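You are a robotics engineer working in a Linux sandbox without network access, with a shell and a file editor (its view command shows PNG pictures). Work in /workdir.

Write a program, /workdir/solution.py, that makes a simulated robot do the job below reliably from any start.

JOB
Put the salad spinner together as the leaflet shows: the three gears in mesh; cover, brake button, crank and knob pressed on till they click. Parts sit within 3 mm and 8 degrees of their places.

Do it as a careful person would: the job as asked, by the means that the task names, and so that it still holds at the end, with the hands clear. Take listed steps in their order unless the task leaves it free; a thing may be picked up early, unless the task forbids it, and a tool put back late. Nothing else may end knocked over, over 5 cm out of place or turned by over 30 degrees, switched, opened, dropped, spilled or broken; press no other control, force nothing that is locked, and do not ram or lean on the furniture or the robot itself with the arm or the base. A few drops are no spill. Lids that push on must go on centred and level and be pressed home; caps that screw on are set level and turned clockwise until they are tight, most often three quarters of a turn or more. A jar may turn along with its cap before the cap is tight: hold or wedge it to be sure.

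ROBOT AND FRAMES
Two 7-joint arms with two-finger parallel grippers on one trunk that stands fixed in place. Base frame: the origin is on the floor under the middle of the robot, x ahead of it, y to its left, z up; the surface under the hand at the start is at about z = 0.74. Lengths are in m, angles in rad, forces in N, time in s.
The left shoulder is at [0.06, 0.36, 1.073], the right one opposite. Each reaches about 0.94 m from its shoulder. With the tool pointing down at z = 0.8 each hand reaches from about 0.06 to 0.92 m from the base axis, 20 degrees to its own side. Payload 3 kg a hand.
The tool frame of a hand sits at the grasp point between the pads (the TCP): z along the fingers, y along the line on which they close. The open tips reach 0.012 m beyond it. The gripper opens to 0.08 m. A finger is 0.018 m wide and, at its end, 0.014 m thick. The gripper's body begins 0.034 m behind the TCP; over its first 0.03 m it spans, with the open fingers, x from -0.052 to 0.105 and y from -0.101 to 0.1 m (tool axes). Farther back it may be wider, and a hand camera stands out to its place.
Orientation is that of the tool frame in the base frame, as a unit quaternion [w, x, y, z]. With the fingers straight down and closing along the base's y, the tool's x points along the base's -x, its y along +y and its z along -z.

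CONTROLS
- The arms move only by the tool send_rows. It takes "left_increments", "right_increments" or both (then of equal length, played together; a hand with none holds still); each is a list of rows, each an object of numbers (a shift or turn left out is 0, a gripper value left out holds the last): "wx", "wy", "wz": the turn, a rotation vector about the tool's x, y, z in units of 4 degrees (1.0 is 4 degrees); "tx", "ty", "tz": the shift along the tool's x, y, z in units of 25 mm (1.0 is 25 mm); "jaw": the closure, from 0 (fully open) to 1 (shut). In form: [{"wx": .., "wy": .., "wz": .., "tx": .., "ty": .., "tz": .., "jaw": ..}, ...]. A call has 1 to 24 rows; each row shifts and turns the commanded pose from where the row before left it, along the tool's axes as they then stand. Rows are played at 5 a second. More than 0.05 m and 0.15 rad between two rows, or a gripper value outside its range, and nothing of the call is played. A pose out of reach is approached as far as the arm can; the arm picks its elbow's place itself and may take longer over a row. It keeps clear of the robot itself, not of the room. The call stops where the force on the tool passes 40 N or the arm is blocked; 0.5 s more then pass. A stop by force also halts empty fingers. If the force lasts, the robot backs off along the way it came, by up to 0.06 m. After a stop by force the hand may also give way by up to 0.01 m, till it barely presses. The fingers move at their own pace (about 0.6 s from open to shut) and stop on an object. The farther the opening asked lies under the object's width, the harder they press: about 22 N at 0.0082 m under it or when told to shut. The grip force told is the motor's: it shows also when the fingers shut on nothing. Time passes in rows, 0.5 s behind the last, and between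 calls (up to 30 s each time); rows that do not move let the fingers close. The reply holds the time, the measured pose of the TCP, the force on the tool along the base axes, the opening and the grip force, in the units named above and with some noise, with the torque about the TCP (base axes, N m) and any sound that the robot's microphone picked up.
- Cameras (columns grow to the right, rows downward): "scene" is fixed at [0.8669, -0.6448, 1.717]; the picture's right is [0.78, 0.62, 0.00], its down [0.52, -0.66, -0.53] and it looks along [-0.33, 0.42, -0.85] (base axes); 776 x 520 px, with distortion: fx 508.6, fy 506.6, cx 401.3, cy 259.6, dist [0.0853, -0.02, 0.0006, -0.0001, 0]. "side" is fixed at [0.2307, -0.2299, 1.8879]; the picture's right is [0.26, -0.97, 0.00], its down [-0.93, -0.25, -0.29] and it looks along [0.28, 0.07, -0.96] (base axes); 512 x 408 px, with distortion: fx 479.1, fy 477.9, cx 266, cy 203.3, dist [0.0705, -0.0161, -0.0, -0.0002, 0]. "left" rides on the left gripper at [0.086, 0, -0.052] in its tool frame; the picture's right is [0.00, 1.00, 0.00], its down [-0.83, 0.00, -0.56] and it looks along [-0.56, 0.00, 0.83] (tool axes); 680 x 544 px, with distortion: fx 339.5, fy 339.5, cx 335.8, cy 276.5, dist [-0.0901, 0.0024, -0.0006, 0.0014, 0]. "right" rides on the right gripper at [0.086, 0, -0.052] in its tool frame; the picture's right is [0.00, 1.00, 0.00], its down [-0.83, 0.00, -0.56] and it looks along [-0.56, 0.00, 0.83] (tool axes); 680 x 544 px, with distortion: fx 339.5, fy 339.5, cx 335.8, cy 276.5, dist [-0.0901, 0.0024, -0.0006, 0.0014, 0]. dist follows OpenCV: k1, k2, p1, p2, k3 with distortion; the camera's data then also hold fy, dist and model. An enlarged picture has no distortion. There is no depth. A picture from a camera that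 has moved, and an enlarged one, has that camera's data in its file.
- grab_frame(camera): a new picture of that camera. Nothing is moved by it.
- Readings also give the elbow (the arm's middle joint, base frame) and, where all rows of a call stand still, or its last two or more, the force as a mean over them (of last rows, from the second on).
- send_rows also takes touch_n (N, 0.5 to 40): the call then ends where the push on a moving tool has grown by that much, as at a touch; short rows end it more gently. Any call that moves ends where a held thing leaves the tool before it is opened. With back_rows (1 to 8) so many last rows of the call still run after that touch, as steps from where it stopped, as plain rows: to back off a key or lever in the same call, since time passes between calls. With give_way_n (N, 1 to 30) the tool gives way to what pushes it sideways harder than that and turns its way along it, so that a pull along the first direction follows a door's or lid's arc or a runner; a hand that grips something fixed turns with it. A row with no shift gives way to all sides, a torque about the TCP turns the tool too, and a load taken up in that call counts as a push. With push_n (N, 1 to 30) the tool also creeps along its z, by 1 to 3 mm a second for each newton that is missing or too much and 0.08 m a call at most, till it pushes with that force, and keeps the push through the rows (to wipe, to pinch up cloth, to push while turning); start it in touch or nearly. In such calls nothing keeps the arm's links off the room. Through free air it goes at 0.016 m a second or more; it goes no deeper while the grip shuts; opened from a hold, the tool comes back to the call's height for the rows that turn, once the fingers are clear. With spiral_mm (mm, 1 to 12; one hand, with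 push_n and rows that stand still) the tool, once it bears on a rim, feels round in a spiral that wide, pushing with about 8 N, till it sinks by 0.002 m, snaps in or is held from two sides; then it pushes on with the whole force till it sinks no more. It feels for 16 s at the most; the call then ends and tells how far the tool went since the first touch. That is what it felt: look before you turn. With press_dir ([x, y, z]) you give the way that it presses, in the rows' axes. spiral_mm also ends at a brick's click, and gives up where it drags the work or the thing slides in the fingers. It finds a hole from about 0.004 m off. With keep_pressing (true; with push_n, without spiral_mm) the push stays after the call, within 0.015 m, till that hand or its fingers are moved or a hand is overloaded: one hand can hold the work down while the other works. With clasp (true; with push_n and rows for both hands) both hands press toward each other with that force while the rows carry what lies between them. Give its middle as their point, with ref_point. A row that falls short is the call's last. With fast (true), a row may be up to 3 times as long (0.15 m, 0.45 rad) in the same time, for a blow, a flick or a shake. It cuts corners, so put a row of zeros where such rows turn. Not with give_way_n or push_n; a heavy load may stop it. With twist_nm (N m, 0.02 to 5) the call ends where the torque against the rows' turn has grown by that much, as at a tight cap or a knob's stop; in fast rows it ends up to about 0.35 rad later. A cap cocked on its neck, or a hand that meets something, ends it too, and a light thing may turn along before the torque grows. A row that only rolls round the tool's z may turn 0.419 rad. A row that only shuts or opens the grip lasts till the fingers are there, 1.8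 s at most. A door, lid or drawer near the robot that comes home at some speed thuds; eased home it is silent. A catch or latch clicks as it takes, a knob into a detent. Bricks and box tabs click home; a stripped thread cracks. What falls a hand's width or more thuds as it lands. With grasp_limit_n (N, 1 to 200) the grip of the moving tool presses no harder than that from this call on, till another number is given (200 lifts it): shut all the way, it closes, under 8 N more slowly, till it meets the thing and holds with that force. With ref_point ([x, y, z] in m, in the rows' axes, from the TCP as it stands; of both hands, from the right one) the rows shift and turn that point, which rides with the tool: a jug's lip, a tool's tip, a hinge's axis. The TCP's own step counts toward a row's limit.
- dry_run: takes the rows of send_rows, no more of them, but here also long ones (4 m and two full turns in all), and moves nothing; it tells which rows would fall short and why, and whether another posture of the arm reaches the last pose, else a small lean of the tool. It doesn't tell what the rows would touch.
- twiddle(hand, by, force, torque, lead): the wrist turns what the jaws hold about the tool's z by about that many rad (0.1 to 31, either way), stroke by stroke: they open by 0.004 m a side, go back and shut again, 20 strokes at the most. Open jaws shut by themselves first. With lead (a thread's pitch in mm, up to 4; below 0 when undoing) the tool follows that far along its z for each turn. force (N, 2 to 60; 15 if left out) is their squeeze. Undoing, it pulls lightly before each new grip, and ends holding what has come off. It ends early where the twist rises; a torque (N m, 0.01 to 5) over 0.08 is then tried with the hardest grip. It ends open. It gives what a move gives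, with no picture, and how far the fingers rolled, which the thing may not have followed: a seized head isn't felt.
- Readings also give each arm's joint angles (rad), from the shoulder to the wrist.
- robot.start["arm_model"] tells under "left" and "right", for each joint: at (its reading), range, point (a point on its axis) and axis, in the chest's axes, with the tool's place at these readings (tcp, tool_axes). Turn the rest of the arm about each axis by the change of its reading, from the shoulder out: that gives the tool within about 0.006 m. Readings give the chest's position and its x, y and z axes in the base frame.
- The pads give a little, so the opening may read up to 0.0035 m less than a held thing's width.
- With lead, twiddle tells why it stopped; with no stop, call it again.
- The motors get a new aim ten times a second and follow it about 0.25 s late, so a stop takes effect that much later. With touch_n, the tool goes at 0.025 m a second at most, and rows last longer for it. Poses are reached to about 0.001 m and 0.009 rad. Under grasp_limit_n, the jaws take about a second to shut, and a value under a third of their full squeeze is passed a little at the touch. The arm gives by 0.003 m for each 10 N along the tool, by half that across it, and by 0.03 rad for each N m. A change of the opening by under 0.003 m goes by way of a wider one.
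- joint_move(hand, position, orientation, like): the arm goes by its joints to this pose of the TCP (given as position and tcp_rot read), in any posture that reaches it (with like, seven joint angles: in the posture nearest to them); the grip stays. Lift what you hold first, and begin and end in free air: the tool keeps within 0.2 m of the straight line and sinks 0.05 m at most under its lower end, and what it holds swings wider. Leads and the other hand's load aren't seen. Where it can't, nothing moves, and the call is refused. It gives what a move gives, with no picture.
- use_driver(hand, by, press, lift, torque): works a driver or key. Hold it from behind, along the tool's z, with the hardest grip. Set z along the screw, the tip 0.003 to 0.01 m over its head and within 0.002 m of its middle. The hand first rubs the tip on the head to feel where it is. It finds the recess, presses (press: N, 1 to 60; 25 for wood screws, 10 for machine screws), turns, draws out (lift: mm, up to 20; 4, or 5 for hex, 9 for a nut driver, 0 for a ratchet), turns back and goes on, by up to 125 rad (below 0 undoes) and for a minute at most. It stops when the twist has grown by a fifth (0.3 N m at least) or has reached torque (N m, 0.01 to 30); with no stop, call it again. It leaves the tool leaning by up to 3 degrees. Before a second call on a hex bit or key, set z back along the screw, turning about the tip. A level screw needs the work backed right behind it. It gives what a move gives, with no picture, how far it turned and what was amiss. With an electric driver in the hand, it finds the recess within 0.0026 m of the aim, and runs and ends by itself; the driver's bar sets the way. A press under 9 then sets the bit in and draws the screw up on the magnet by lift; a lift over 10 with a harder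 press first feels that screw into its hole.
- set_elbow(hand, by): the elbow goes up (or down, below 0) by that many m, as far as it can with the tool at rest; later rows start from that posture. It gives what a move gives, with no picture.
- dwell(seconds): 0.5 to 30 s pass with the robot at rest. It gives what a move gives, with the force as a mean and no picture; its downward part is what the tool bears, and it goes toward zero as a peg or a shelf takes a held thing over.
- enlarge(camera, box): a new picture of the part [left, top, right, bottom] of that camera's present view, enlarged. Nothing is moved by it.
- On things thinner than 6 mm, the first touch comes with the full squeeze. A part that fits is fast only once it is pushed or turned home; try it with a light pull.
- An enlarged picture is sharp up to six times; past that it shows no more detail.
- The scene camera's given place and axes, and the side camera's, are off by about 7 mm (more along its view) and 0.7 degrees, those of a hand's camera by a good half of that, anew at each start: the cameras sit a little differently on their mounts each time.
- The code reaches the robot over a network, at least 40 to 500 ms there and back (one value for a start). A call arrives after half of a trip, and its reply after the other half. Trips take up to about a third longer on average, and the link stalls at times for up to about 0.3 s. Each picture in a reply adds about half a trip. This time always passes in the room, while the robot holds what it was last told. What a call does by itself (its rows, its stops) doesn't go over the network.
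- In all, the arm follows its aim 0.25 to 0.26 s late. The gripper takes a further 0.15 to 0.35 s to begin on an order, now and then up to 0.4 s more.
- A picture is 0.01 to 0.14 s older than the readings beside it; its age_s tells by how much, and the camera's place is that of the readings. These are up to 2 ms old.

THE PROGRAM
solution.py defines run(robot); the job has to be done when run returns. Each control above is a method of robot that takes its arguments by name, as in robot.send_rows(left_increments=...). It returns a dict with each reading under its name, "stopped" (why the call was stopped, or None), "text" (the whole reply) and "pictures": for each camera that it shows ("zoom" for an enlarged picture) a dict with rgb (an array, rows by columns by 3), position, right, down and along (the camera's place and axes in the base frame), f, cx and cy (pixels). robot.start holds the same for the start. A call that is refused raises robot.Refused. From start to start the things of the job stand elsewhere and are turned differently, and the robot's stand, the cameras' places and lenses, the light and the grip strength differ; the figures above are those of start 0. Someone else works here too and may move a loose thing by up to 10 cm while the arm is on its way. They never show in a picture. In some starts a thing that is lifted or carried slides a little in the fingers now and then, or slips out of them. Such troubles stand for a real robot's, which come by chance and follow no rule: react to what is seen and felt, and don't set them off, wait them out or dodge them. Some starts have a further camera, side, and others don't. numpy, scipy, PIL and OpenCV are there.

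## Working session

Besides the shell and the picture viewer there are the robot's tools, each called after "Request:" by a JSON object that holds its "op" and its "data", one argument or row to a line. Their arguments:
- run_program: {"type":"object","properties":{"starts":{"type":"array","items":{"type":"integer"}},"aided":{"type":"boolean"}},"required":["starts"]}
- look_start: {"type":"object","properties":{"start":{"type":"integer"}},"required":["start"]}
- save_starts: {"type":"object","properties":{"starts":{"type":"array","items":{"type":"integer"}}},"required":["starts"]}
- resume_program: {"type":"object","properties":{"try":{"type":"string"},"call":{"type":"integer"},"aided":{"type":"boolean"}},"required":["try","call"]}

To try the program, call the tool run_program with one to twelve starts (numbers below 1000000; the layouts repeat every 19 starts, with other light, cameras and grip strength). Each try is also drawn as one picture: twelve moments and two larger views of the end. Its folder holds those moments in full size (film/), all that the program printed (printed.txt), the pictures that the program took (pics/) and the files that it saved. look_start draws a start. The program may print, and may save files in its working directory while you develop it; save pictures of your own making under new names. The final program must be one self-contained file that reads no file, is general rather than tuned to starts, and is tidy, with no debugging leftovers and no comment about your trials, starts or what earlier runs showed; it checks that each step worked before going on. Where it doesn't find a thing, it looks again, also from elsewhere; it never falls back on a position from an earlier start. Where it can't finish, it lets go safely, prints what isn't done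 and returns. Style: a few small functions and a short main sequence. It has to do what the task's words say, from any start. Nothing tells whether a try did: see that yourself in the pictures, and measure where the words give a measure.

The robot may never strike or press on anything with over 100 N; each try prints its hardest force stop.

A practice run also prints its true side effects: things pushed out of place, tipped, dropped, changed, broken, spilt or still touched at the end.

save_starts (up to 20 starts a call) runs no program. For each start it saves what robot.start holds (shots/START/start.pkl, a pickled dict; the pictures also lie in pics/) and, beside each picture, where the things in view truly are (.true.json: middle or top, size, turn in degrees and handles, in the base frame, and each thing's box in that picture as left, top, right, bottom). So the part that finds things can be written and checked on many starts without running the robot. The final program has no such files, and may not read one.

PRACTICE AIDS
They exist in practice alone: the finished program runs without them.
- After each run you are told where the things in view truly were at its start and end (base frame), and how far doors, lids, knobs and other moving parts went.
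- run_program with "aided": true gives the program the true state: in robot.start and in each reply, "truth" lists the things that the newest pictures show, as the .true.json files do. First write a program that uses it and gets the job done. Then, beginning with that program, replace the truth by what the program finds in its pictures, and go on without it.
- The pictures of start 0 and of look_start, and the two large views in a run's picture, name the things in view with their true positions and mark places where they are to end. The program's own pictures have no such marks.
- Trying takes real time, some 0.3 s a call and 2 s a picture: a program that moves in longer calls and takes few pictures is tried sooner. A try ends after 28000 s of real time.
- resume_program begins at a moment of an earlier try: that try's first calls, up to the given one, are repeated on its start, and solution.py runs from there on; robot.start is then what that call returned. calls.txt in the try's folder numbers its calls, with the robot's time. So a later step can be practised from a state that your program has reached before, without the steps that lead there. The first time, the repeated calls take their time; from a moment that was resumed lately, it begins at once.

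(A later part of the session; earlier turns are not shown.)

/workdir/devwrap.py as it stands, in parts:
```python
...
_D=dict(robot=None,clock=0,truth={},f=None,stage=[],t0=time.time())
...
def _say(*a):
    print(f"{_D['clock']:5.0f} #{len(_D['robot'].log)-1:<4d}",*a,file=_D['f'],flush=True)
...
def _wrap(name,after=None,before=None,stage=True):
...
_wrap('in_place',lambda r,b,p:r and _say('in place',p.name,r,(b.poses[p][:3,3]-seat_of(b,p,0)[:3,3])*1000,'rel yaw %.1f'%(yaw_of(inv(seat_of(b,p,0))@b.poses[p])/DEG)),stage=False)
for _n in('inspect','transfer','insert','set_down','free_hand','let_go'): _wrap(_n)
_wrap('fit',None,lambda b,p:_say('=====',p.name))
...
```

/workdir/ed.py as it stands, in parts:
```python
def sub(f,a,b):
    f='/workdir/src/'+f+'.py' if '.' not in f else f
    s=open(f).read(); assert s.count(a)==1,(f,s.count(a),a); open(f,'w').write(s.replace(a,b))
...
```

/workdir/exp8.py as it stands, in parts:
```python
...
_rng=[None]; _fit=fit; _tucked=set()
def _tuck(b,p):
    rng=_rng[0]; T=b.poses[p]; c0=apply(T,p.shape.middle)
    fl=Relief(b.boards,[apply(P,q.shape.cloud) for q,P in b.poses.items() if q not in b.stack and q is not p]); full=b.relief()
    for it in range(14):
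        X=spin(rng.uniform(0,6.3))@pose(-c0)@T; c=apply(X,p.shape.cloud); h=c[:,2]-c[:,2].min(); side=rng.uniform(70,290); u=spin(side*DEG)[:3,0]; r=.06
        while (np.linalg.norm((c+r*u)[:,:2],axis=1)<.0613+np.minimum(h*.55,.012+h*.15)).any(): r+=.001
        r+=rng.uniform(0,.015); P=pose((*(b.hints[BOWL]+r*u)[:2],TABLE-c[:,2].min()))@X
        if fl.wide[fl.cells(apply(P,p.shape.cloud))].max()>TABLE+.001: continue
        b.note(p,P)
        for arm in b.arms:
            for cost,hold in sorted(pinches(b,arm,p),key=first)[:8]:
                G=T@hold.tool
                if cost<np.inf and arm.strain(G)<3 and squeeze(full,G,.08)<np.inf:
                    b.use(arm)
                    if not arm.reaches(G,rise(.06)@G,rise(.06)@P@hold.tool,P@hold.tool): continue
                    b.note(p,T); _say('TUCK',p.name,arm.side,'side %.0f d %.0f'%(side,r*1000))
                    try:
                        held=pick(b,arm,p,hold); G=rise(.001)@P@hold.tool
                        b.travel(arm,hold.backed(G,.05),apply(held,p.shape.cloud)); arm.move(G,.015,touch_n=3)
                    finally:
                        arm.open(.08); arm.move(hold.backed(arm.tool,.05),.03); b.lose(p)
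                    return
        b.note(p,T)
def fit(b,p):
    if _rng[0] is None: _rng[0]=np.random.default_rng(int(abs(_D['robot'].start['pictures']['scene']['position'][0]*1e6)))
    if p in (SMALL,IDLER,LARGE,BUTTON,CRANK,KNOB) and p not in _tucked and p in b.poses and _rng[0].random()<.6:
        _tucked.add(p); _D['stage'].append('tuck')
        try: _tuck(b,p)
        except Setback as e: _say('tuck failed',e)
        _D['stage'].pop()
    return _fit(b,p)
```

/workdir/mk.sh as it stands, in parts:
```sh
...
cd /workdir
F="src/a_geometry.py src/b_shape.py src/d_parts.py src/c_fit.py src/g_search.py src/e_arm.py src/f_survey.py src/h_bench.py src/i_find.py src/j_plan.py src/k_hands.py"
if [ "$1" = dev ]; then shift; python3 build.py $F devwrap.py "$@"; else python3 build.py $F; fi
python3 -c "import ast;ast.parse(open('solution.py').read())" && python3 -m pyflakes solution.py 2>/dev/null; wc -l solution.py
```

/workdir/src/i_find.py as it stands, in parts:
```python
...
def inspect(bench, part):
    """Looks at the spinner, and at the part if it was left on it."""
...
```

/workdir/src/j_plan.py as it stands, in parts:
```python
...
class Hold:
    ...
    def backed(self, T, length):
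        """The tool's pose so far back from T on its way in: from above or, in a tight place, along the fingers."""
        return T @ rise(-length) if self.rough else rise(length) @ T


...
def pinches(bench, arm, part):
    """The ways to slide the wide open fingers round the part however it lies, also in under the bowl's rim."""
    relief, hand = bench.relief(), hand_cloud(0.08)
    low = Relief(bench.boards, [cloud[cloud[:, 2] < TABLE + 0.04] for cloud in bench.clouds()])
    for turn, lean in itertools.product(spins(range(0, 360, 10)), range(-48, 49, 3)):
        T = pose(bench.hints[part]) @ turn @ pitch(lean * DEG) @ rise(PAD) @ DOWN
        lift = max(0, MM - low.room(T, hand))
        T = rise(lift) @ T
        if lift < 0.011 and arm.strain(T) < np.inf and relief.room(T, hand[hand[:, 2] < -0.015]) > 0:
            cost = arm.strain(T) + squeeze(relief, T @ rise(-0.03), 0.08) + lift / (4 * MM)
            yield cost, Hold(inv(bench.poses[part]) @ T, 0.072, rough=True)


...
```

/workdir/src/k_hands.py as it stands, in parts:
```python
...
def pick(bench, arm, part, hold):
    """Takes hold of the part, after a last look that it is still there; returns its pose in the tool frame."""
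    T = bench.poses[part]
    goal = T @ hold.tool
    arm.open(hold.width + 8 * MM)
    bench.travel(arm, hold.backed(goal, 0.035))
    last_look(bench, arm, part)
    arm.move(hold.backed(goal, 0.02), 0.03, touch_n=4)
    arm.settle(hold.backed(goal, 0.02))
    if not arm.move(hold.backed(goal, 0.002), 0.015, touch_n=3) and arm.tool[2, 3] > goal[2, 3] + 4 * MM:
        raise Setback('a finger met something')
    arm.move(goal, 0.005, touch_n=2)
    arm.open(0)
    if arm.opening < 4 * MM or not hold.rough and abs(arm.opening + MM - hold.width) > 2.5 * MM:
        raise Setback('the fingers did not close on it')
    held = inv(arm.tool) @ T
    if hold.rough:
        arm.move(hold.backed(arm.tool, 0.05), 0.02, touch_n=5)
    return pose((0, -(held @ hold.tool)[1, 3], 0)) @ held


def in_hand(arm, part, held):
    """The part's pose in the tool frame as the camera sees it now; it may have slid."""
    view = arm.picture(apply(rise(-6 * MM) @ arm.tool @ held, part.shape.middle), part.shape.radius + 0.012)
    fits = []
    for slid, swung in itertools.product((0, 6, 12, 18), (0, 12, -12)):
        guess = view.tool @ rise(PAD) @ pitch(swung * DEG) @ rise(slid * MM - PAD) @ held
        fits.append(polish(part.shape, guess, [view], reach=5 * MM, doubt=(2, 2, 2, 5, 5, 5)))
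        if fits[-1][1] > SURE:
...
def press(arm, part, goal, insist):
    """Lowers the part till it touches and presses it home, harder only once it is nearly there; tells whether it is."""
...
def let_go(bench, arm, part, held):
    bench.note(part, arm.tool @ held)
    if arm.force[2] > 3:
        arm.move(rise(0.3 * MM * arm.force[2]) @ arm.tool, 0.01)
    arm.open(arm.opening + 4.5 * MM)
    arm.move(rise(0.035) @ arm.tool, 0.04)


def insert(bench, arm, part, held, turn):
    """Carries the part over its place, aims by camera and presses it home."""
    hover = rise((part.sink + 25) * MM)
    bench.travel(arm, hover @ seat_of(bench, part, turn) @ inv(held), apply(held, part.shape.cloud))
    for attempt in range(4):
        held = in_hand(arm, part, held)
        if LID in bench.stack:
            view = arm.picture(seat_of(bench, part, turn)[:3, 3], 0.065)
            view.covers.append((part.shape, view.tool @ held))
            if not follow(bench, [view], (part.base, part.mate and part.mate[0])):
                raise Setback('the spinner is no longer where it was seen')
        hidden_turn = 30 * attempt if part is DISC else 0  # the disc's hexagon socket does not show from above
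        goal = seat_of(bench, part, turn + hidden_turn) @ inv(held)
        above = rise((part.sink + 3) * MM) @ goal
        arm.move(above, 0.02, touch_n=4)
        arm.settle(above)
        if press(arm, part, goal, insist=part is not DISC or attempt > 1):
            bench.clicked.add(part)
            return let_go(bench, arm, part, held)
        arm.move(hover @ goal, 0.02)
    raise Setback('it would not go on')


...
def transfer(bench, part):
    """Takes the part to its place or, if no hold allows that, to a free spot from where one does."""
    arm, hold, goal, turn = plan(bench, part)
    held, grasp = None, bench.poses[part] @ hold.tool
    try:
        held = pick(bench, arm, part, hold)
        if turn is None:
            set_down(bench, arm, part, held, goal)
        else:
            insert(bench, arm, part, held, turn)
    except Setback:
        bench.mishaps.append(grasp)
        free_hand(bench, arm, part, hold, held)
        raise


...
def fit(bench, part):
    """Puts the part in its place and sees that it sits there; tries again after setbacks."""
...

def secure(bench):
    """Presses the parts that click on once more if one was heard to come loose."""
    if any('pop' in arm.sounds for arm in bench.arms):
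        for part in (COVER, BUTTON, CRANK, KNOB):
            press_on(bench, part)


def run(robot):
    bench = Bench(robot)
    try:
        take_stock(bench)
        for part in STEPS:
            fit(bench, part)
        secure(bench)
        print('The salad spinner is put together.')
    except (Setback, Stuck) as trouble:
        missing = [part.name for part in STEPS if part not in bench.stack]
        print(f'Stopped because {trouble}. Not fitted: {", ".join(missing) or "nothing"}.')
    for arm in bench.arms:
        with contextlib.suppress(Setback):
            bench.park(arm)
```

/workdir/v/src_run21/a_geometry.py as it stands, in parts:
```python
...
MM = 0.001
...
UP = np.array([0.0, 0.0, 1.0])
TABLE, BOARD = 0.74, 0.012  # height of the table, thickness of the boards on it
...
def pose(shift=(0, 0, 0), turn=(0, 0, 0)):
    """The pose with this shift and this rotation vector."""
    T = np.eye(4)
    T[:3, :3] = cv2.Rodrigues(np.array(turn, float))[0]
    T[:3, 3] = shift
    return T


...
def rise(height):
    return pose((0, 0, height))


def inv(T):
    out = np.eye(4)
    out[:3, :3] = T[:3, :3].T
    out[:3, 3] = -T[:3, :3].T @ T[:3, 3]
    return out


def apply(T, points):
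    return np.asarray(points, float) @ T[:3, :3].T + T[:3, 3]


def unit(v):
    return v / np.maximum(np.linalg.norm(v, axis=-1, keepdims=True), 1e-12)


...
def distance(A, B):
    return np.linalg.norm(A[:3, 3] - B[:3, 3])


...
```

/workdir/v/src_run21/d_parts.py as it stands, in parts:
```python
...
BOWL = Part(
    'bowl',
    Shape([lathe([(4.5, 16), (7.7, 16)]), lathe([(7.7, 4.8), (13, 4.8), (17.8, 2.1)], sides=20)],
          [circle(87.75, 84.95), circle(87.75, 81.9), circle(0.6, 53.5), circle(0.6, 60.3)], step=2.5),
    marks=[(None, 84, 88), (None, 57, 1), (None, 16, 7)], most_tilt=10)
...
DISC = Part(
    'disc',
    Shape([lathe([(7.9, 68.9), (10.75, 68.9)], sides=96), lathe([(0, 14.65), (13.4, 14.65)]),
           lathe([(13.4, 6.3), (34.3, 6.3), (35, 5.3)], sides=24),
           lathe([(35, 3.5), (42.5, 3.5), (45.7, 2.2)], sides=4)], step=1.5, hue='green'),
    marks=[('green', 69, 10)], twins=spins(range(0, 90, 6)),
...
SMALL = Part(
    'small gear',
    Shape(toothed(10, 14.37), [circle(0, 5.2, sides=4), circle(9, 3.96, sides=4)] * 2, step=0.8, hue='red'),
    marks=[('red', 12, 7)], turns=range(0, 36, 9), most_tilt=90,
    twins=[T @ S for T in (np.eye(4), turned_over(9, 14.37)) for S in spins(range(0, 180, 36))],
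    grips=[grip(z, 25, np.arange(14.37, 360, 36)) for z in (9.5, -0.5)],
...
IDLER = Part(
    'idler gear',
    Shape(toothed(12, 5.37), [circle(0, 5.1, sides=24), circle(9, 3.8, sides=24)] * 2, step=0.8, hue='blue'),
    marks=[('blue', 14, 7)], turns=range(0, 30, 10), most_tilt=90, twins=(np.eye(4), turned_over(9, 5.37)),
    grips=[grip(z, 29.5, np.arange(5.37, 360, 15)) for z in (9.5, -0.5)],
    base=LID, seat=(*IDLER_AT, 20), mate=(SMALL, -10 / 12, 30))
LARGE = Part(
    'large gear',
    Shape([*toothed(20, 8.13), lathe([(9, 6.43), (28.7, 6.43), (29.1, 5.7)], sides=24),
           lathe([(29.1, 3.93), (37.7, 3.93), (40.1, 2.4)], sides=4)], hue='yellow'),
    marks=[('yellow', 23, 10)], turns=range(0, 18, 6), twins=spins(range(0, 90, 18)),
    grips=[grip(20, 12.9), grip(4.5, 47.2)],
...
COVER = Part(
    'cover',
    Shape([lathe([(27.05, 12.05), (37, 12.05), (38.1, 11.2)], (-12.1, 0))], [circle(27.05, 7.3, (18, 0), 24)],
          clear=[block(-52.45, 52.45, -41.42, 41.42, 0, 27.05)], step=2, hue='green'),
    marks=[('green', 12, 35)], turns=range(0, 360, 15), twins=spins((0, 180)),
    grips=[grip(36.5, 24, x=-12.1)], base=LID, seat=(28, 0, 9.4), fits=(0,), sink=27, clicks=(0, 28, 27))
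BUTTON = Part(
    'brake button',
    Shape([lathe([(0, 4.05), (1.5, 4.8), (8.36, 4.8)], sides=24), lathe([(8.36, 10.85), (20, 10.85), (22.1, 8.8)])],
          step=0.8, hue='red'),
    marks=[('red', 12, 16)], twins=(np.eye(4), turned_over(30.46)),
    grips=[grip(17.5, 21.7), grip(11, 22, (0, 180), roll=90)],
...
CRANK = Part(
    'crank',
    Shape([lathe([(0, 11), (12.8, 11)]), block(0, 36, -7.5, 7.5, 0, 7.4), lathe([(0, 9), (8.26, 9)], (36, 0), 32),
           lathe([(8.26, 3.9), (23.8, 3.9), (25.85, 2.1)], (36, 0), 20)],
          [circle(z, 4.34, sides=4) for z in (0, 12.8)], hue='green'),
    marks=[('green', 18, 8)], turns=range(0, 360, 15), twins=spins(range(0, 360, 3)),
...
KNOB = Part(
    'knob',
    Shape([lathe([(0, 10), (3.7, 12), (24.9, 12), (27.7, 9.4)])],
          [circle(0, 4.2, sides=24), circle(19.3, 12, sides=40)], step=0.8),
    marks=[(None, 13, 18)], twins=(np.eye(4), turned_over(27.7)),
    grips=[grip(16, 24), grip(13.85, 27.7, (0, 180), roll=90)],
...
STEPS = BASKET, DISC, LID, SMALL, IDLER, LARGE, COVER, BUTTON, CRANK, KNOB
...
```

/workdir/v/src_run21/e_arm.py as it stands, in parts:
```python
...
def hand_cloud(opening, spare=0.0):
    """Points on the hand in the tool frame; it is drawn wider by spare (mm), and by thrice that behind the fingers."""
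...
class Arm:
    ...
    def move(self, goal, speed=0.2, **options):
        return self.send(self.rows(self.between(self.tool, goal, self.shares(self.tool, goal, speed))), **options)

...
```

```bash
cd /workdir && cp -r src v/src_run23 && python3 - <<'EOF'
from ed import *
sub('src/k_hands.py','''    held = inv(arm.tool) @ T
    if hold.rough:
        arm.move(hold.backed(arm.tool, 0.05), 0.02, touch_n=5)
    return pose((0, -(held @ hold.tool)[1, 3], 0)) @ held
''','''    held = inv(arm.tool) @ T
    return pose((0, -(held @ hold.tool)[1, 3], 0)) @ held


def draw_out(bench, arm, part, held):
    """Brings the part and the fingers out from under the bowl's rim, so that they do not lift the spinner."""
    points = apply(arm.tool, np.concatenate([apply(held, part.shape.cloud), hand_cloud(round(arm.opening, 2))]))
    radii = np.linalg.norm((points - bench.hints[BOWL])[:, :2], axis=1)
    under = np.max(0.095 - radii, where=points[:, 2] < TABLE + 0.08, initial=0)
    outward = (bench.hints[part] - bench.hints[BOWL]) * (1, 1, 0)
    if under and np.linalg.norm(outward) > 0.06:
        arm.move(pose(under * unit(outward) + 0.012 * UP) @ arm.tool, 0.02, touch_n=5)
''')
sub('src/k_hands.py','''        held = pick(bench, arm, part, hold)
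        if turn is None:''','''        held = pick(bench, arm, part, hold)
        draw_out(bench, arm, part, held)
        if turn is None:''')
sub('src/k_hands.py','''    hover = rise((part.sink + 25) * MM)
''','''    hover, width = rise((part.sink + 25) * MM), arm.opening
''')
sub('src/k_hands.py','''        if press(arm, part, goal, insist=part is not DISC or attempt > 1):
            bench.clicked.add(part)
            return let_go(bench, arm, part, held)
''','''        home = press(arm, part, goal, insist=part is not DISC or attempt > 1)
        if home:
            bench.clicked.add(part)
        if home or arm.opening < width - 3 * MM:  # then the fingers have slid off it
            return let_go(bench, arm, part, held)
''')
sub('src/k_hands.py','''def secure(bench):''','''def recheck(bench, part):
    """Sees that a part fitted earlier still sits in its place, and fits it again if not."""
    bench.stack.remove(part)
    with contextlib.suppress(Setback):
        inspect(bench, part)
    fit(bench, part)


def secure(bench):''')
sub('src/k_hands.py','''        for part in STEPS:
            fit(bench, part)
        secure(bench)''','''        for part in STEPS:
            if part is COVER:
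                recheck(bench, SMALL)
                recheck(bench, IDLER)
            fit(bench, part)
        secure(bench)''')
sub('src/j_plan.py','''    relief, hand = bench.relief(), hand_cloud(0.08)
''','''    if bench.hints[part][2] > TABLE + 0.035:
        return
    relief, hand = bench.relief(), hand_cloud(0.08)
''')
sub('src/j_plan.py','''"""The ways to slide the wide open fingers round the part however it lies, also in under the bowl's rim."""''','''"""The ways to slide the wide open fingers round a part on the table, also in under the bowl's rim."""''')
sub('exp8.py','''held=pick(b,arm,p,hold); G=''','''held=pick(b,arm,p,hold); draw_out(b,arm,p,held); G=''')
sub('exp8.py','''if p in (SMALL,IDLER,LARGE,BUTTON,CRANK,KNOB) and p not in _tucked and p in b.poses and _rng[0].random()<.6:''','''if p in (SMALL,IDLER,LARGE,BUTTON,CRANK,KNOB) and p not in _tucked and p in b.poses and b.poses[p][2,3]<TABLE+.04 and _rng[0].random()<.6:''')
sub('devwrap.py','''for _n in('inspect',''','''_wrap('draw_out',lambda r,b,arm,p,h:distance(arm.tool,_D['pre'])>.002 and _say('  DRAW OUT',(arm.tool-_D['pre'])[:3,3]*1000),lambda b,arm,p,h:_D.update(pre=arm.tool))
for _n in('inspect',''')
EOF
./mk.sh dev exp8.py; awk 'length>120' src/*.py; sed -n 1,40p fake.py; python3 -c "
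import numpy as np
print(np.max(np.array([1.,2]),where=np.array([False,False]),initial=0))"
```

```text
1688 solution.py
# kinematic fake robot for smoke tests of the planner (no pictures)
exec(open('dev.py').read())
import json
SHAPES={p.name:p for p in (BOWL,*STEPS)}
class Fake:
    Refused=RuntimeError
    def __init__(s,k):
        s.start=pickle.load(open(f'shots/{k}/start.pkl','rb')); s.state=dict(s.start); s.n=0
    def joint_move(s,**k): return dict(s.state)
    def dry_run(s,**k): return {'text':'ok'}
    def send_rows(s,**k):
        side='left' if 'left_increments' in k else 'right'; w,x,y,z=s.state[side+'_tcp_rot']
        T=pose(s.state[side+'_position'],Rotation.from_quat([x,y,z,w]).as_rotvec())
        for r in k[side+'_increments']:
            t=np.array([r.get('t'+c,0) for c in 'xyz'])*.025; w=np.array([r.get('w'+c,0) for c in 'xyz'])*4*DEG
            assert np.linalg.norm(t)<.05 and np.linalg.norm(w)<.15,(t,w)
            T=T@pose(t,w); s.n+=1
            if 'jaw' in r: s.state[side+'_opening']=.08*(1-r['jaw'])
        x,y,z,w=Rotation.from_matrix(T[:3,:3]).as_quat(); s.state[side+'_position']=T[:3,3]; s.state[side+'_tcp_rot']=[w,x,y,z]
        return dict(s.state)
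Arm.picture=lambda s,p,r: type('V',(),dict(T=s.tool@MOUNT))
def world(k):
    rb=Fake(k); b=Bench(rb); tr={}
    for f in glob.glob(f'shots/{k}/**/*.true.json',recursive=True):
        j=json.load(open(f)); j=j['things'] if isinstance(j,dict) and 'things' in j else j
        for t in j: tr[t['name'],round(t['centre'][1],2)]=t
    for (n,_),t in tr.items():
        T=pose((*t['centre'][:2],t['foot_top_z'][0]),(0,0,t['yaw']*DEG))
        if n=='prep board': b.boards.append(apply(T,np.c_[SQUARE*(.168,.131),[0]*4])[:,:2])
        elif 'leaflet' in n: b.leaflet=T@spin(np.pi/2)@pose((-.099,0,0))
        else:
            p=next(p for p in SHAPES.values() if NAMES.get(p.name,p.name)==n)
            if t['tilt']>3: T[2,3]=.752
            b.note(p,T@pose((-.017,0,0)) if p is CRANK else T)
    return rb,b
if __name__=='__main__':
  for k in map(int,sys.argv[1:]):
    rb,b=world(k); s=f'{k}:'; t=time.time()
    for p in STEPS:
        try:
0.0
```

Request:
{"op": "run_program", "data": {
  "starts": [228,229,230,231,232,233,240,241,242,243,244,245],
  "aided": true
}}

```text
start 228: the program ran to its end; ended at 1003 s after 554 calls; force stops 0; side effects: none; picture: runs/024_start228/film.png
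truly, at the start (base frame, m): spinner bowl middle [0.596, -0.099, 0.784], turned -89.0 degrees; spinner basket middle [0.656, 0.299, 0.786], turned -14.0 degrees; drive disc middle [0.667, 0.09, 0.775], turned -180.0 degrees; spinner lid middle [0.632, -0.307, 0.768], turned -176.0 degrees; small gear middle [0.418, 0.33, 0.744], turned -113.0 degrees; idler gear middle [0.452, 0.071, 0.754], turned -156.0 degrees; large gear middle [0.519, 0.118, 0.772], turned 176.0 degrees; gear cover middle [0.666, -0.553, 0.769], turned -113.0 degrees; brake button middle [0.541, -0.526, 0.763], turned 44.0 degrees; spinner crank middle [0.441, -0.102, 0.753], turned -64.0 degrees; spinner knob middle [0.557, -0.448, 0.766], turned 38.0 degrees; prep board middle [0.587, -0.37, 0.746], turned -91.0 degrees; prep board middle [0.59, 0.179, 0.746], turned -91.0 degrees; spinner leaflet middle [0.873, -0.023, 0.873], turned -93.0 degrees
truly, at the end (base frame, m): spinner bowl middle [0.598, -0.101, 0.784], turned -92.0 degrees; spinner basket middle [0.598, -0.101, 0.782], turned -5.0 degrees; drive disc middle [0.598, -0.101, 0.829], turned 176.0 degrees; spinner lid middle [0.598, -0.1, 0.838], turned -87.0 degrees; small gear middle [0.599, -0.101, 0.847], turned -95.0 degrees; idler gear middle [0.618, -0.115, 0.847], turned 157.0 degrees; large gear middle [0.601, -0.145, 0.863], turned -180.0 degrees; gear cover middle [0.6, -0.128, 0.851], turned -87.0 degrees; brake button middle [0.596, -0.046, 0.843], turned 48.0 degrees; spinner crank middle [0.601, -0.127, 0.884], turned 90.0 degrees; spinner knob middle [0.601, -0.107, 0.892], turned 45.0 degrees
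The salad spinner is put together.

start 229: the program ran to its end; ended at 2041 s after 874 calls; force stops 0; side effects: none; picture: runs/024_start229/film.png
truly, at the start (base frame, m): spinner bowl middle [0.589, 0.005, 0.784], turned -90.0 degrees; spinner basket middle [0.641, 0.426, 0.786], turned 77.0 degrees; drive disc middle [0.634, 0.191, 0.775], turned -90.0 degrees; spinner lid middle [0.626, -0.193, 0.768], turned -90.0 degrees; small gear middle [0.427, 0.372, 0.744], turned -28.0 degrees; idler gear middle [0.453, 0.454, 0.752], turned 22.0 degrees; large gear middle [0.437, 0.075, 0.76], turned 38.0 degrees; gear cover middle [0.714, -0.405, 0.769], turned -55.0 degrees; brake button middle [0.458, -0.309, 0.763], turned -102.0 degrees; spinner crank middle [0.404, -0.112, 0.753], turned -74.0 degrees; spinner knob middle [0.411, -0.237, 0.752], turned -99.0 degrees; prep board middle [0.584, -0.271, 0.746], turned -90.0 degrees; prep board middle [0.584, 0.281, 0.746], turned -90.0 degrees
truly, at the end (base frame, m): spinner bowl middle [0.59, 0.005, 0.784], turned -90.0 degrees; spinner basket middle [0.591, 0.005, 0.782], turned 62.0 degrees; drive disc middle [0.59, 0.005, 0.829], turned -55.0 degrees; spinner lid middle [0.59, 0.005, 0.838], turned -58.0 degrees; small gear middle [0.59, 0.005, 0.847], turned 128.0 degrees; idler gear middle [0.615, 0.001, 0.847], turned -65.0 degrees; large gear middle [0.613, -0.034, 0.863], turned 127.0 degrees; gear cover middle [0.605, -0.019, 0.851], turned -58.0 degrees; brake button middle [0.562, 0.051, 0.843], turned -40.0 degrees; spinner crank middle [0.602, -0.019, 0.884], turned 127.0 degrees; spinner knob middle [0.59, -0.004, 0.892], turned -97.0 degrees
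The salad spinner is put together.

start 230: the program ran to its end; ended at 1414 s after 641 calls; force stops 0; side effects: none; picture: runs/024_start230/film.png
truly, at the start (base frame, m): spinner bowl middle [0.486, -0.094, 0.784], turned -94.0 degrees; spinner basket middle [0.58, 0.351, 0.786], turned -46.0 degrees; drive disc middle [0.533, 0.132, 0.775], turned 28.0 degrees; spinner lid middle [0.526, -0.293, 0.768], turned -90.0 degrees; small gear middle [0.328, 0.104, 0.744], turned 49.0 degrees; idler gear middle [0.302, 0.26, 0.745], turned 75.0 degrees; large gear middle [0.388, 0.368, 0.767], turned 64.0 degrees; gear cover middle [0.631, -0.479, 0.768], turned 179.0 degrees; brake button middle [0.616, -0.172, 0.751], turned 111.0 degrees; spinner crank middle [0.295, -0.204, 0.753], turned -43.0 degrees; spinner knob middle [0.391, -0.313, 0.766], turned -125.0 degrees; prep board middle [0.48, 0.187, 0.746], turned -87.0 degrees; spinner leaflet middle [0.783, -0.134, 0.873], turned -78.0 degrees; prep board middle [0.484, -0.371, 0.746], turned -90.0 degrees
truly, at the end (base frame, m): spinner bowl middle [0.488, -0.095, 0.784], turned -95.0 degrees; spinner basket middle [0.488, -0.094, 0.782], turned -60.0 degrees; drive disc middle [0.488, -0.095, 0.829], turned 2.0 degrees; spinner lid middle [0.488, -0.095, 0.838], turned -88.0 degrees; small gear middle [0.488, -0.095, 0.847], turned 93.0 degrees; idler gear middle [0.507, -0.11, 0.847], turned -119.0 degrees; large gear middle [0.489, -0.14, 0.863], turned 92.0 degrees; gear cover middle [0.488, -0.123, 0.851], turned -88.0 degrees; brake button middle [0.486, -0.041, 0.843], turned 81.0 degrees; spinner crank middle [0.489, -0.122, 0.884], turned 92.0 degrees; spinner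 knob middle [0.488, -0.102, 0.892], turned -121.0 degrees
small gear: it is no longer where it was seen
The salad spinner is put together.

start 231: the program ran to its end; ended at 1602 s after 761 calls; force stops 0; side effects: none; picture: runs/024_start231/film.png
truly, at the start (base frame, m): spinner bowl middle [0.546, -0.044, 0.784], turned -89.0 degrees; spinner basket middle [0.584, 0.362, 0.786], turned -132.0 degrees; drive disc middle [0.584, 0.141, 0.775], turned -90.0 degrees; spinner lid middle [0.575, -0.237, 0.768], turned -90.0 degrees; small gear middle [0.412, 0.449, 0.744], turned -47.0 degrees; idler gear middle [0.385, 0.397, 0.745], turned 89.0 degrees; large gear middle [0.451, 0.133, 0.772], turned -144.0 degrees; gear cover middle [0.645, -0.428, 0.771], turned 104.0 degrees; brake button middle [0.696, -0.287, 0.751], turned -25.0 degrees; spinner crank middle [0.363, -0.033, 0.753], turned 19.0 degrees; spinner knob middle [0.518, -0.522, 0.754], turned -57.0 degrees; prep board middle [0.533, -0.316, 0.746], turned -90.0 degrees; prep board middle [0.534, 0.231, 0.746], turned -90.0 degrees; spinner leaflet middle [0.828, -0.062, 0.873], turned -89.0 degrees
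truly, at the end (base frame, m): spinner bowl middle [0.546, -0.039, 0.784], turned -92.0 degrees; spinner basket middle [0.546, -0.039, 0.782], turned -124.0 degrees; drive disc middle [0.545, -0.039, 0.829], turned -64.0 degrees; spinner lid middle [0.545, -0.039, 0.838], turned -62.0 degrees; small gear middle [0.545, -0.039, 0.847], turned 116.0 degrees; idler gear middle [0.569, -0.044, 0.847], turned 29.0 degrees; large gear middle [0.566, -0.079, 0.863], turned -154.0 degrees; gear cover middle [0.558, -0.064, 0.851], turned -62.0 degrees; brake button middle [0.52, 0.009, 0.843], turned 43.0 degrees; spinner crank middle [0.558, -0.063, 0.884], turned 117.0 degrees; spinner knob middle [0.549, -0.045, 0.892], turned -62.0 degrees
lid: it slipped out of the fingers
cover: it is no longer where it was seen
knob: a finger met something
The salad spinner is put together.

start 232: the program ran to its end; ended at 968 s after 530 calls; force stops 0; side effects: none; picture: runs/024_start232/film.png
truly, at the start (base frame, m): spinner bowl middle [0.639, -0.095, 0.784], turned -90.0 degrees; spinner basket middle [0.694, 0.371, 0.783], turned -165.0 degrees; drive disc middle [0.684, 0.091, 0.775], turned -90.0 degrees; spinner lid middle [0.676, -0.293, 0.768], turned -90.0 degrees; small gear middle [0.449, 0.096, 0.744], turned 48.0 degrees; idler gear middle [0.475, 0.035, 0.745], turned -171.0 degrees; large gear middle [0.514, 0.386, 0.76], turned -34.0 degrees; gear cover middle [0.703, -0.575, 0.767], turned -115.0 degrees; brake button middle [0.486, -0.488, 0.751], turned 95.0 degrees; spinner crank middle [0.467, -0.243, 0.753], turned 8.0 degrees; spinner knob middle [0.557, -0.337, 0.766], turned 55.0 degrees; prep board middle [0.634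, 0.181, 0.746], turned -90.0 degrees; prep board middle [0.634, -0.371, 0.746], turned -90.0 degrees
truly, at the end (base frame, m): spinner bowl middle [0.639, -0.095, 0.784], turned -90.0 degrees; spinner basket middle [0.639, -0.096, 0.782], turned -158.0 degrees; drive disc middle [0.639, -0.096, 0.829], turned -31.0 degrees; spinner lid middle [0.639, -0.095, 0.838], turned -121.0 degrees; small gear middle [0.639, -0.096, 0.847], turned -120.0 degrees; idler gear middle [0.647, -0.119, 0.847], turned -89.0 degrees; large gear middle [0.615, -0.134, 0.863], turned -30.0 degrees; gear cover middle [0.624, -0.119, 0.851], turned -121.0 degrees; brake button middle [0.666, -0.049, 0.843], turned 129.0 degrees; spinner crank middle [0.624, -0.118, 0.884], turned 60.0 degrees; spinner knob middle [0.634, -0.101, 0.892], turned 54.0 degrees
The salad spinner is put together.

start 233: the program ran to its end; ended at 1781 s after 876 calls; force stops 0; side effects: none; picture: runs/024_start233/film.png
truly, at the start (base frame, m): spinner bowl middle [0.618, -0.102, 0.784], turned 6.0 degrees; spinner basket middle [0.7, 0.288, 0.786], turned 66.0 degrees; drive disc middle [0.634, 0.091, 0.775], turned -90.0 degrees; spinner lid middle [0.615, -0.311, 0.768], turned -91.0 degrees; small gear middle [0.425, 0.224, 0.744], turned -15.0 degrees; idler gear middle [0.488, 0.069, 0.757], turned 66.0 degrees; large gear middle [0.396, 0.035, 0.76], turned 135.0 degrees; gear cover middle [0.478, -0.572, 0.768], turned 117.0 degrees; brake button middle [0.741, -0.441, 0.751], turned 6.0 degrees; spinner crank middle [0.399, -0.401, 0.753], turned 97.0 degrees; spinner knob middle [0.491, -0.26, 0.766], turned 120.0 degrees; prep board middle [0.584, 0.181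, 0.746], turned -90.0 degrees; prep board middle [0.573, -0.389, 0.746], turned -91.0 degrees
truly, at the end (base frame, m): spinner bowl middle [0.62, -0.102, 0.784], turned 6.0 degrees; spinner basket middle [0.62, -0.103, 0.782], turned 59.0 degrees; drive disc middle [0.62, -0.102, 0.829], turned -60.0 degrees; spinner lid middle [0.62, -0.102, 0.838], turned -61.0 degrees; small gear middle [0.619, -0.102, 0.847], turned 119.0 degrees; idler gear middle [0.644, -0.106, 0.847], turned -33.0 degrees; large gear middle [0.642, -0.142, 0.862], turned 29.0 degrees; gear cover middle [0.633, -0.126, 0.851], turned -61.0 degrees; brake button middle [0.665, -0.197, 0.751], turned 18.0 degrees; spinner crank middle [0.399, -0.401, 0.753], turned 97.0 degrees; spinner knob middle [0.491, -0.26, 0.766], turned 120.0 degrees
basket: it slipped out of the fingers
brake button: it slipped out of the fingers
brake button: there is no way to take hold of it
brake button: there is no way to take hold of it
brake button: there is no way to take hold of it
brake button: there is no way to take hold of it
brake button: there is no way to take hold of it
brake button: there is no way to take hold of it
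brake button: there is no way to take hold of it
brake button: there is no way to take hold of it
brake button: there is no way to take hold of it
brake button: there is no way to take hold of it
brake button: there is no way to take hold of it
brake button: there is no way to take hold of it
Stopped because the brake button would not go into its place. Not fitted: brake button, crank, knob.

start 240: the program ran to its end; ended at 1483 s after 649 calls; force stops 0; side effects: none; picture: runs/024_start240/film.png
truly, at the start (base frame, m): spinner bowl middle [0.486, -0.033, 0.784], turned -85.0 degrees; spinner basket middle [0.422, 0.481, 0.78], turned 31.0 degrees; drive disc middle [0.505, 0.249, 0.775], turned -104.0 degrees; spinner lid middle [0.521, -0.244, 0.768], turned -89.0 degrees; small gear middle [0.696, 0.267, 0.744], turned -86.0 degrees; idler gear middle [0.294, 0.182, 0.745], turned 50.0 degrees; large gear middle [0.334, -0.074, 0.76], turned 67.0 degrees; gear cover middle [0.558, -0.464, 0.771], turned -134.0 degrees; brake button middle [0.365, -0.306, 0.763], turned 36.0 degrees; spinner crank middle [0.302, -0.195, 0.753], turned -146.0 degrees; spinner knob middle [0.362, -0.476, 0.766], turned -90.0 degrees; prep board middle [0.48, -0.322, 0.746], turned -89.0 degrees; prep board middle [0.472, 0.263, 0.746], turned -92.0 degrees; spinner leaflet middle [0.763, -0.004, 0.873], turned -98.0 degrees
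truly, at the end (base frame, m): spinner bowl middle [0.485, -0.037, 0.784], turned -87.0 degrees; spinner basket middle [0.485, -0.037, 0.782], turned 28.0 degrees; drive disc middle [0.485, -0.037, 0.829], turned -92.0 degrees; spinner lid middle [0.485, -0.036, 0.838], turned -87.0 degrees; small gear middle [0.484, -0.037, 0.847], turned -93.0 degrees; idler gear middle [0.505, -0.051, 0.847], turned -170.0 degrees; large gear middle [0.487, -0.081, 0.863], turned 89.0 degrees; gear cover middle [0.486, -0.064, 0.851], turned -87.0 degrees; brake button middle [0.482, 0.018, 0.843], turned 39.0 degrees; spinner crank middle [0.487, -0.063, 0.884], turned 89.0 degrees; spinner knob middle [0.488, -0.044, 0.892], turned -93.0 degrees
cover: it is no longer where it was seen
brake button: it is no longer where it was seen
knob: it is no longer where it was seen
The salad spinner is put together.

start 241: the program ran to its end; ended at 1215 s after 674 calls; force stops 0; side effects: none; picture: runs/024_start241/film.png
truly, at the start (base frame, m): spinner bowl middle [0.677, -0.005, 0.784], turned -96.0 degrees; spinner basket middle [0.824, 0.376, 0.786], turned -11.0 degrees; drive disc middle [0.654, 0.2, 0.775], turned -178.0 degrees; spinner lid middle [0.719, -0.235, 0.768], turned 103.0 degrees; small gear middle [0.501, 0.328, 0.744], turned 156.0 degrees; idler gear middle [0.691, 0.441, 0.757], turned -71.0 degrees; large gear middle [0.572, 0.428, 0.772], turned 123.0 degrees; gear cover middle [0.583, -0.5, 0.766], turned -43.0 degrees; brake button middle [0.529, 0.11, 0.751], turned 70.0 degrees; spinner crank middle [0.502, 0.053, 0.753], turned 77.0 degrees; spinner knob middle [0.802, -0.378, 0.766], turned -17.0 degrees; prep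 board middle [0.674, -0.287, 0.746], turned -91.0 degrees; prep board middle [0.7, 0.277, 0.746], turned -88.0 degrees
truly, at the end (base frame, m): spinner bowl middle [0.677, -0.007, 0.784], turned -95.0 degrees; spinner basket middle [0.677, -0.006, 0.782], turned -1.0 degrees; drive disc middle [0.677, -0.006, 0.829], turned 180.0 degrees; spinner lid middle [0.678, -0.006, 0.838], turned -91.0 degrees; small gear middle [0.677, -0.006, 0.847], turned 90.0 degrees; idler gear middle [0.697, -0.022, 0.847], turned -62.0 degrees; large gear middle [0.677, -0.051, 0.863], turned 90.0 degrees; gear cover middle [0.677, -0.034, 0.851], turned -91.0 degrees; brake button middle [0.678, 0.048, 0.843], turned 68.0 degrees; spinner crank middle [0.677, -0.033, 0.884], turned 90.0 degrees; spinner knob middle [0.678, -0.013, 0.892], turned -98.0 degrees
The salad spinner is put together.

start 242: the program ran to its end; ended at 1247 s after 642 calls; force stops 0; side effects: none; picture: runs/024_start242/film.png
truly, at the start (base frame, m): spinner bowl middle [0.526, -0.143, 0.784], turned -89.0 degrees; spinner basket middle [0.618, 0.289, 0.786], turned 176.0 degrees; drive disc middle [0.584, 0.041, 0.775], turned -90.0 degrees; spinner lid middle [0.531, -0.344, 0.768], turned -172.0 degrees; small gear middle [0.348, -0.002, 0.744], turned 171.0 degrees; idler gear middle [0.408, -0.015, 0.757], turned -50.0 degrees; large gear middle [0.364, 0.174, 0.76], turned -89.0 degrees; gear cover middle [0.686, -0.517, 0.768], turned -18.0 degrees; brake button middle [0.676, -0.175, 0.751], turned 156.0 degrees; spinner crank middle [0.376, -0.322, 0.759], turned 172.0 degrees; spinner knob middle [0.386, -0.564, 0.754], turned -108.0 degrees; prep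 board middle [0.534, -0.421, 0.746], turned -90.0 degrees; prep board middle [0.534, 0.131, 0.746], turned -90.0 degrees; spinner leaflet middle [0.814, -0.066, 0.873], turned -94.0 degrees
truly, at the end (base frame, m): spinner bowl middle [0.529, -0.145, 0.784], turned -93.0 degrees; spinner basket middle [0.529, -0.145, 0.782], turned 178.0 degrees; drive disc middle [0.529, -0.144, 0.829], turned -64.0 degrees; spinner lid middle [0.529, -0.144, 0.838], turned -63.0 degrees; small gear middle [0.529, -0.144, 0.847], turned 116.0 degrees; idler gear middle [0.553, -0.15, 0.847], turned -4.0 degrees; large gear middle [0.55, -0.184, 0.863], turned -63.0 degrees; gear cover middle [0.541, -0.169, 0.851], turned -63.0 degrees; brake button middle [0.504, -0.096, 0.843], turned -90.0 degrees; spinner crank middle [0.542, -0.168, 0.884], turned 117.0 degrees; spinner knob middle [0.533, -0.151, 0.892], turned -81.0 degrees; prep board middle [0.534, -0.421, 0.746], turned -90.0 degrees
The salad spinner is put together.

start 243: the program ran to its end; ended at 1490 s after 810 calls; force stops 0; side effects: none; picture: runs/024_start243/film.png
truly, at the start (base frame, m): spinner bowl middle [0.583, -0.148, 0.784], turned -87.0 degrees; spinner basket middle [0.655, 0.275, 0.786], turned 17.0 degrees; drive disc middle [0.634, 0.041, 0.775], turned -90.0 degrees; spinner lid middle [0.626, -0.343, 0.768], turned -90.0 degrees; small gear middle [0.404, 0.136, 0.744], turned 74.0 degrees; idler gear middle [0.48, 0.242, 0.757], turned 51.0 degrees; large gear middle [0.41, -0.135, 0.76], turned -97.0 degrees; gear cover middle [0.496, -0.621, 0.767], turned -94.0 degrees; brake button middle [0.427, -0.457, 0.751], turned -31.0 degrees; spinner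 crank middle [0.441, -0.295, 0.761], turned -172.0 degrees; spinner knob middle [0.511, -0.474, 0.766], turned 12.0 degrees; prep board middle [0.584, 0.131, 0.746], turned -90.0 degrees; prep board middle [0.584, -0.421, 0.746], turned -90.0 degrees; spinner leaflet middle [0.879, -0.198, 0.873], turned -83.0 degrees
truly, at the end (base frame, m): spinner bowl middle [0.582, -0.149, 0.784], turned -87.0 degrees; spinner basket middle [0.582, -0.149, 0.782], turned 2.0 degrees; drive disc middle [0.582, -0.149, 0.829], turned -59.0 degrees; spinner lid middle [0.583, -0.149, 0.838], turned -61.0 degrees; small gear middle [0.582, -0.149, 0.847], turned 121.0 degrees; idler gear middle [0.607, -0.154, 0.847], turned -1.0 degrees; large gear middle [0.605, -0.189, 0.863], turned 120.0 degrees; gear cover middle [0.596, -0.174, 0.851], turned -61.0 degrees; brake button middle [0.557, -0.102, 0.843], turned 35.0 degrees; spinner crank middle [0.596, -0.173, 0.884], turned 120.0 degrees; spinner knob middle [0.587, -0.156, 0.892], turned -122.0 degrees; prep board middle [0.584, -0.421, 0.746], turned -90.0 degrees
idler gear: it slipped out of the fingers
knob: the way was blocked
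The salad spinner is put together.

start 244: the program ran to its end; ended at 1362 s after 705 calls; force stops 0; side effects: none; picture: runs/024_start244/film.png
truly, at the start (base frame, m): spinner bowl middle [0.687, 0.058, 0.784], turned -90.0 degrees; spinner basket middle [0.553, 0.237, 0.786], turned 179.0 degrees; drive disc middle [0.726, 0.254, 0.775], turned -87.0 degrees; spinner lid middle [0.727, -0.148, 0.768], turned -94.0 degrees; small gear middle [0.677, 0.45, 0.756], turned 165.0 degrees; idler gear middle [0.659, 0.395, 0.757], turned 17.0 degrees; large gear middle [0.552, 0.026, 0.76], turned -54.0 degrees; gear cover middle [0.554, -0.175, 0.771], turned 63.0 degrees; brake button middle [0.506, -0.369, 0.751], turned 176.0 degrees; spinner crank middle [0.832, -0.351, 0.753], turned 134.0 degrees; spinner knob middle [0.642, -0.384, 0.766], turned 127.0 degrees; prep board middle [0.672, 0.341, 0.746], turned -87.0 degrees; prep board middle [0.68, -0.223, 0.746], turned -94.0 degrees
truly, at the end (base frame, m): spinner bowl middle [0.688, 0.058, 0.784], turned -90.0 degrees; spinner basket middle [0.688, 0.059, 0.782], turned -178.0 degrees; drive disc middle [0.687, 0.059, 0.829], turned -58.0 degrees; spinner lid middle [0.687, 0.059, 0.838], turned -59.0 degrees; small gear middle [0.688, 0.059, 0.847], turned -58.0 degrees; idler gear middle [0.711, 0.055, 0.847], turned 152.0 degrees; large gear middle [0.71, 0.02, 0.863], turned -59.0 degrees; gear cover middle [0.701, 0.035, 0.851], turned -59.0 degrees; brake button middle [0.658, 0.105, 0.843], turned -54.0 degrees; spinner crank middle [0.701, 0.036, 0.884], turned 121.0 degrees; spinner knob middle [0.691, 0.053, 0.892], turned 127.0 degrees
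The salad spinner is put together.

start 245: the program ran to its end; ended at 1653 s after 785 calls; force stops 0; side effects: none; picture: runs/024_start245/film.png
truly, at the start (base frame, m): spinner bowl middle [0.631, 0.099, 0.784], turned -92.0 degrees; spinner basket middle [0.742, 0.534, 0.786], turned -58.0 degrees; drive disc middle [0.684, 0.291, 0.775], turned -90.0 degrees; spinner lid middle [0.676, -0.093, 0.768], turned -90.0 degrees; small gear middle [0.462, 0.326, 0.744], turned -160.0 degrees; idler gear middle [0.54, 0.291, 0.757], turned -158.0 degrees; large gear middle [0.452, 0.199, 0.76], turned -112.0 degrees; gear cover middle [0.658, -0.273, 0.771], turned 22.0 degrees; brake button middle [0.462, -0.055, 0.751], turned 30.0 degrees; spinner crank middle [0.788, -0.298, 0.759], turned -39.0 degrees; spinner knob middle [0.568, -0.368, 0.754], turned 87.0 degrees; prep board middle [0.634, -0.171, 0.746], turned -90.0 degrees; prep board middle [0.634, 0.381, 0.746], turned -90.0 degrees
truly, at the end (base frame, m): spinner bowl middle [0.633, 0.103, 0.784], turned -92.0 degrees; spinner basket middle [0.633, 0.102, 0.782], turned -60.0 degrees; drive disc middle [0.633, 0.103, 0.829], turned -60.0 degrees; spinner lid middle [0.633, 0.103, 0.838], turned -58.0 degrees; small gear middle [0.633, 0.103, 0.847], turned 118.0 degrees; idler gear middle [0.657, 0.099, 0.847], turned 155.0 degrees; large gear middle [0.657, 0.065, 0.863], turned 31.0 degrees; gear cover middle [0.647, 0.079, 0.851], turned -58.0 degrees; brake button middle [0.604, 0.149, 0.843], turned 37.0 degrees; spinner crank middle [0.648, 0.081, 0.884], turned 121.0 degrees; spinner knob middle [0.638, 0.098, 0.892], turned 83.0 degrees
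The salad spinner is put together.
```

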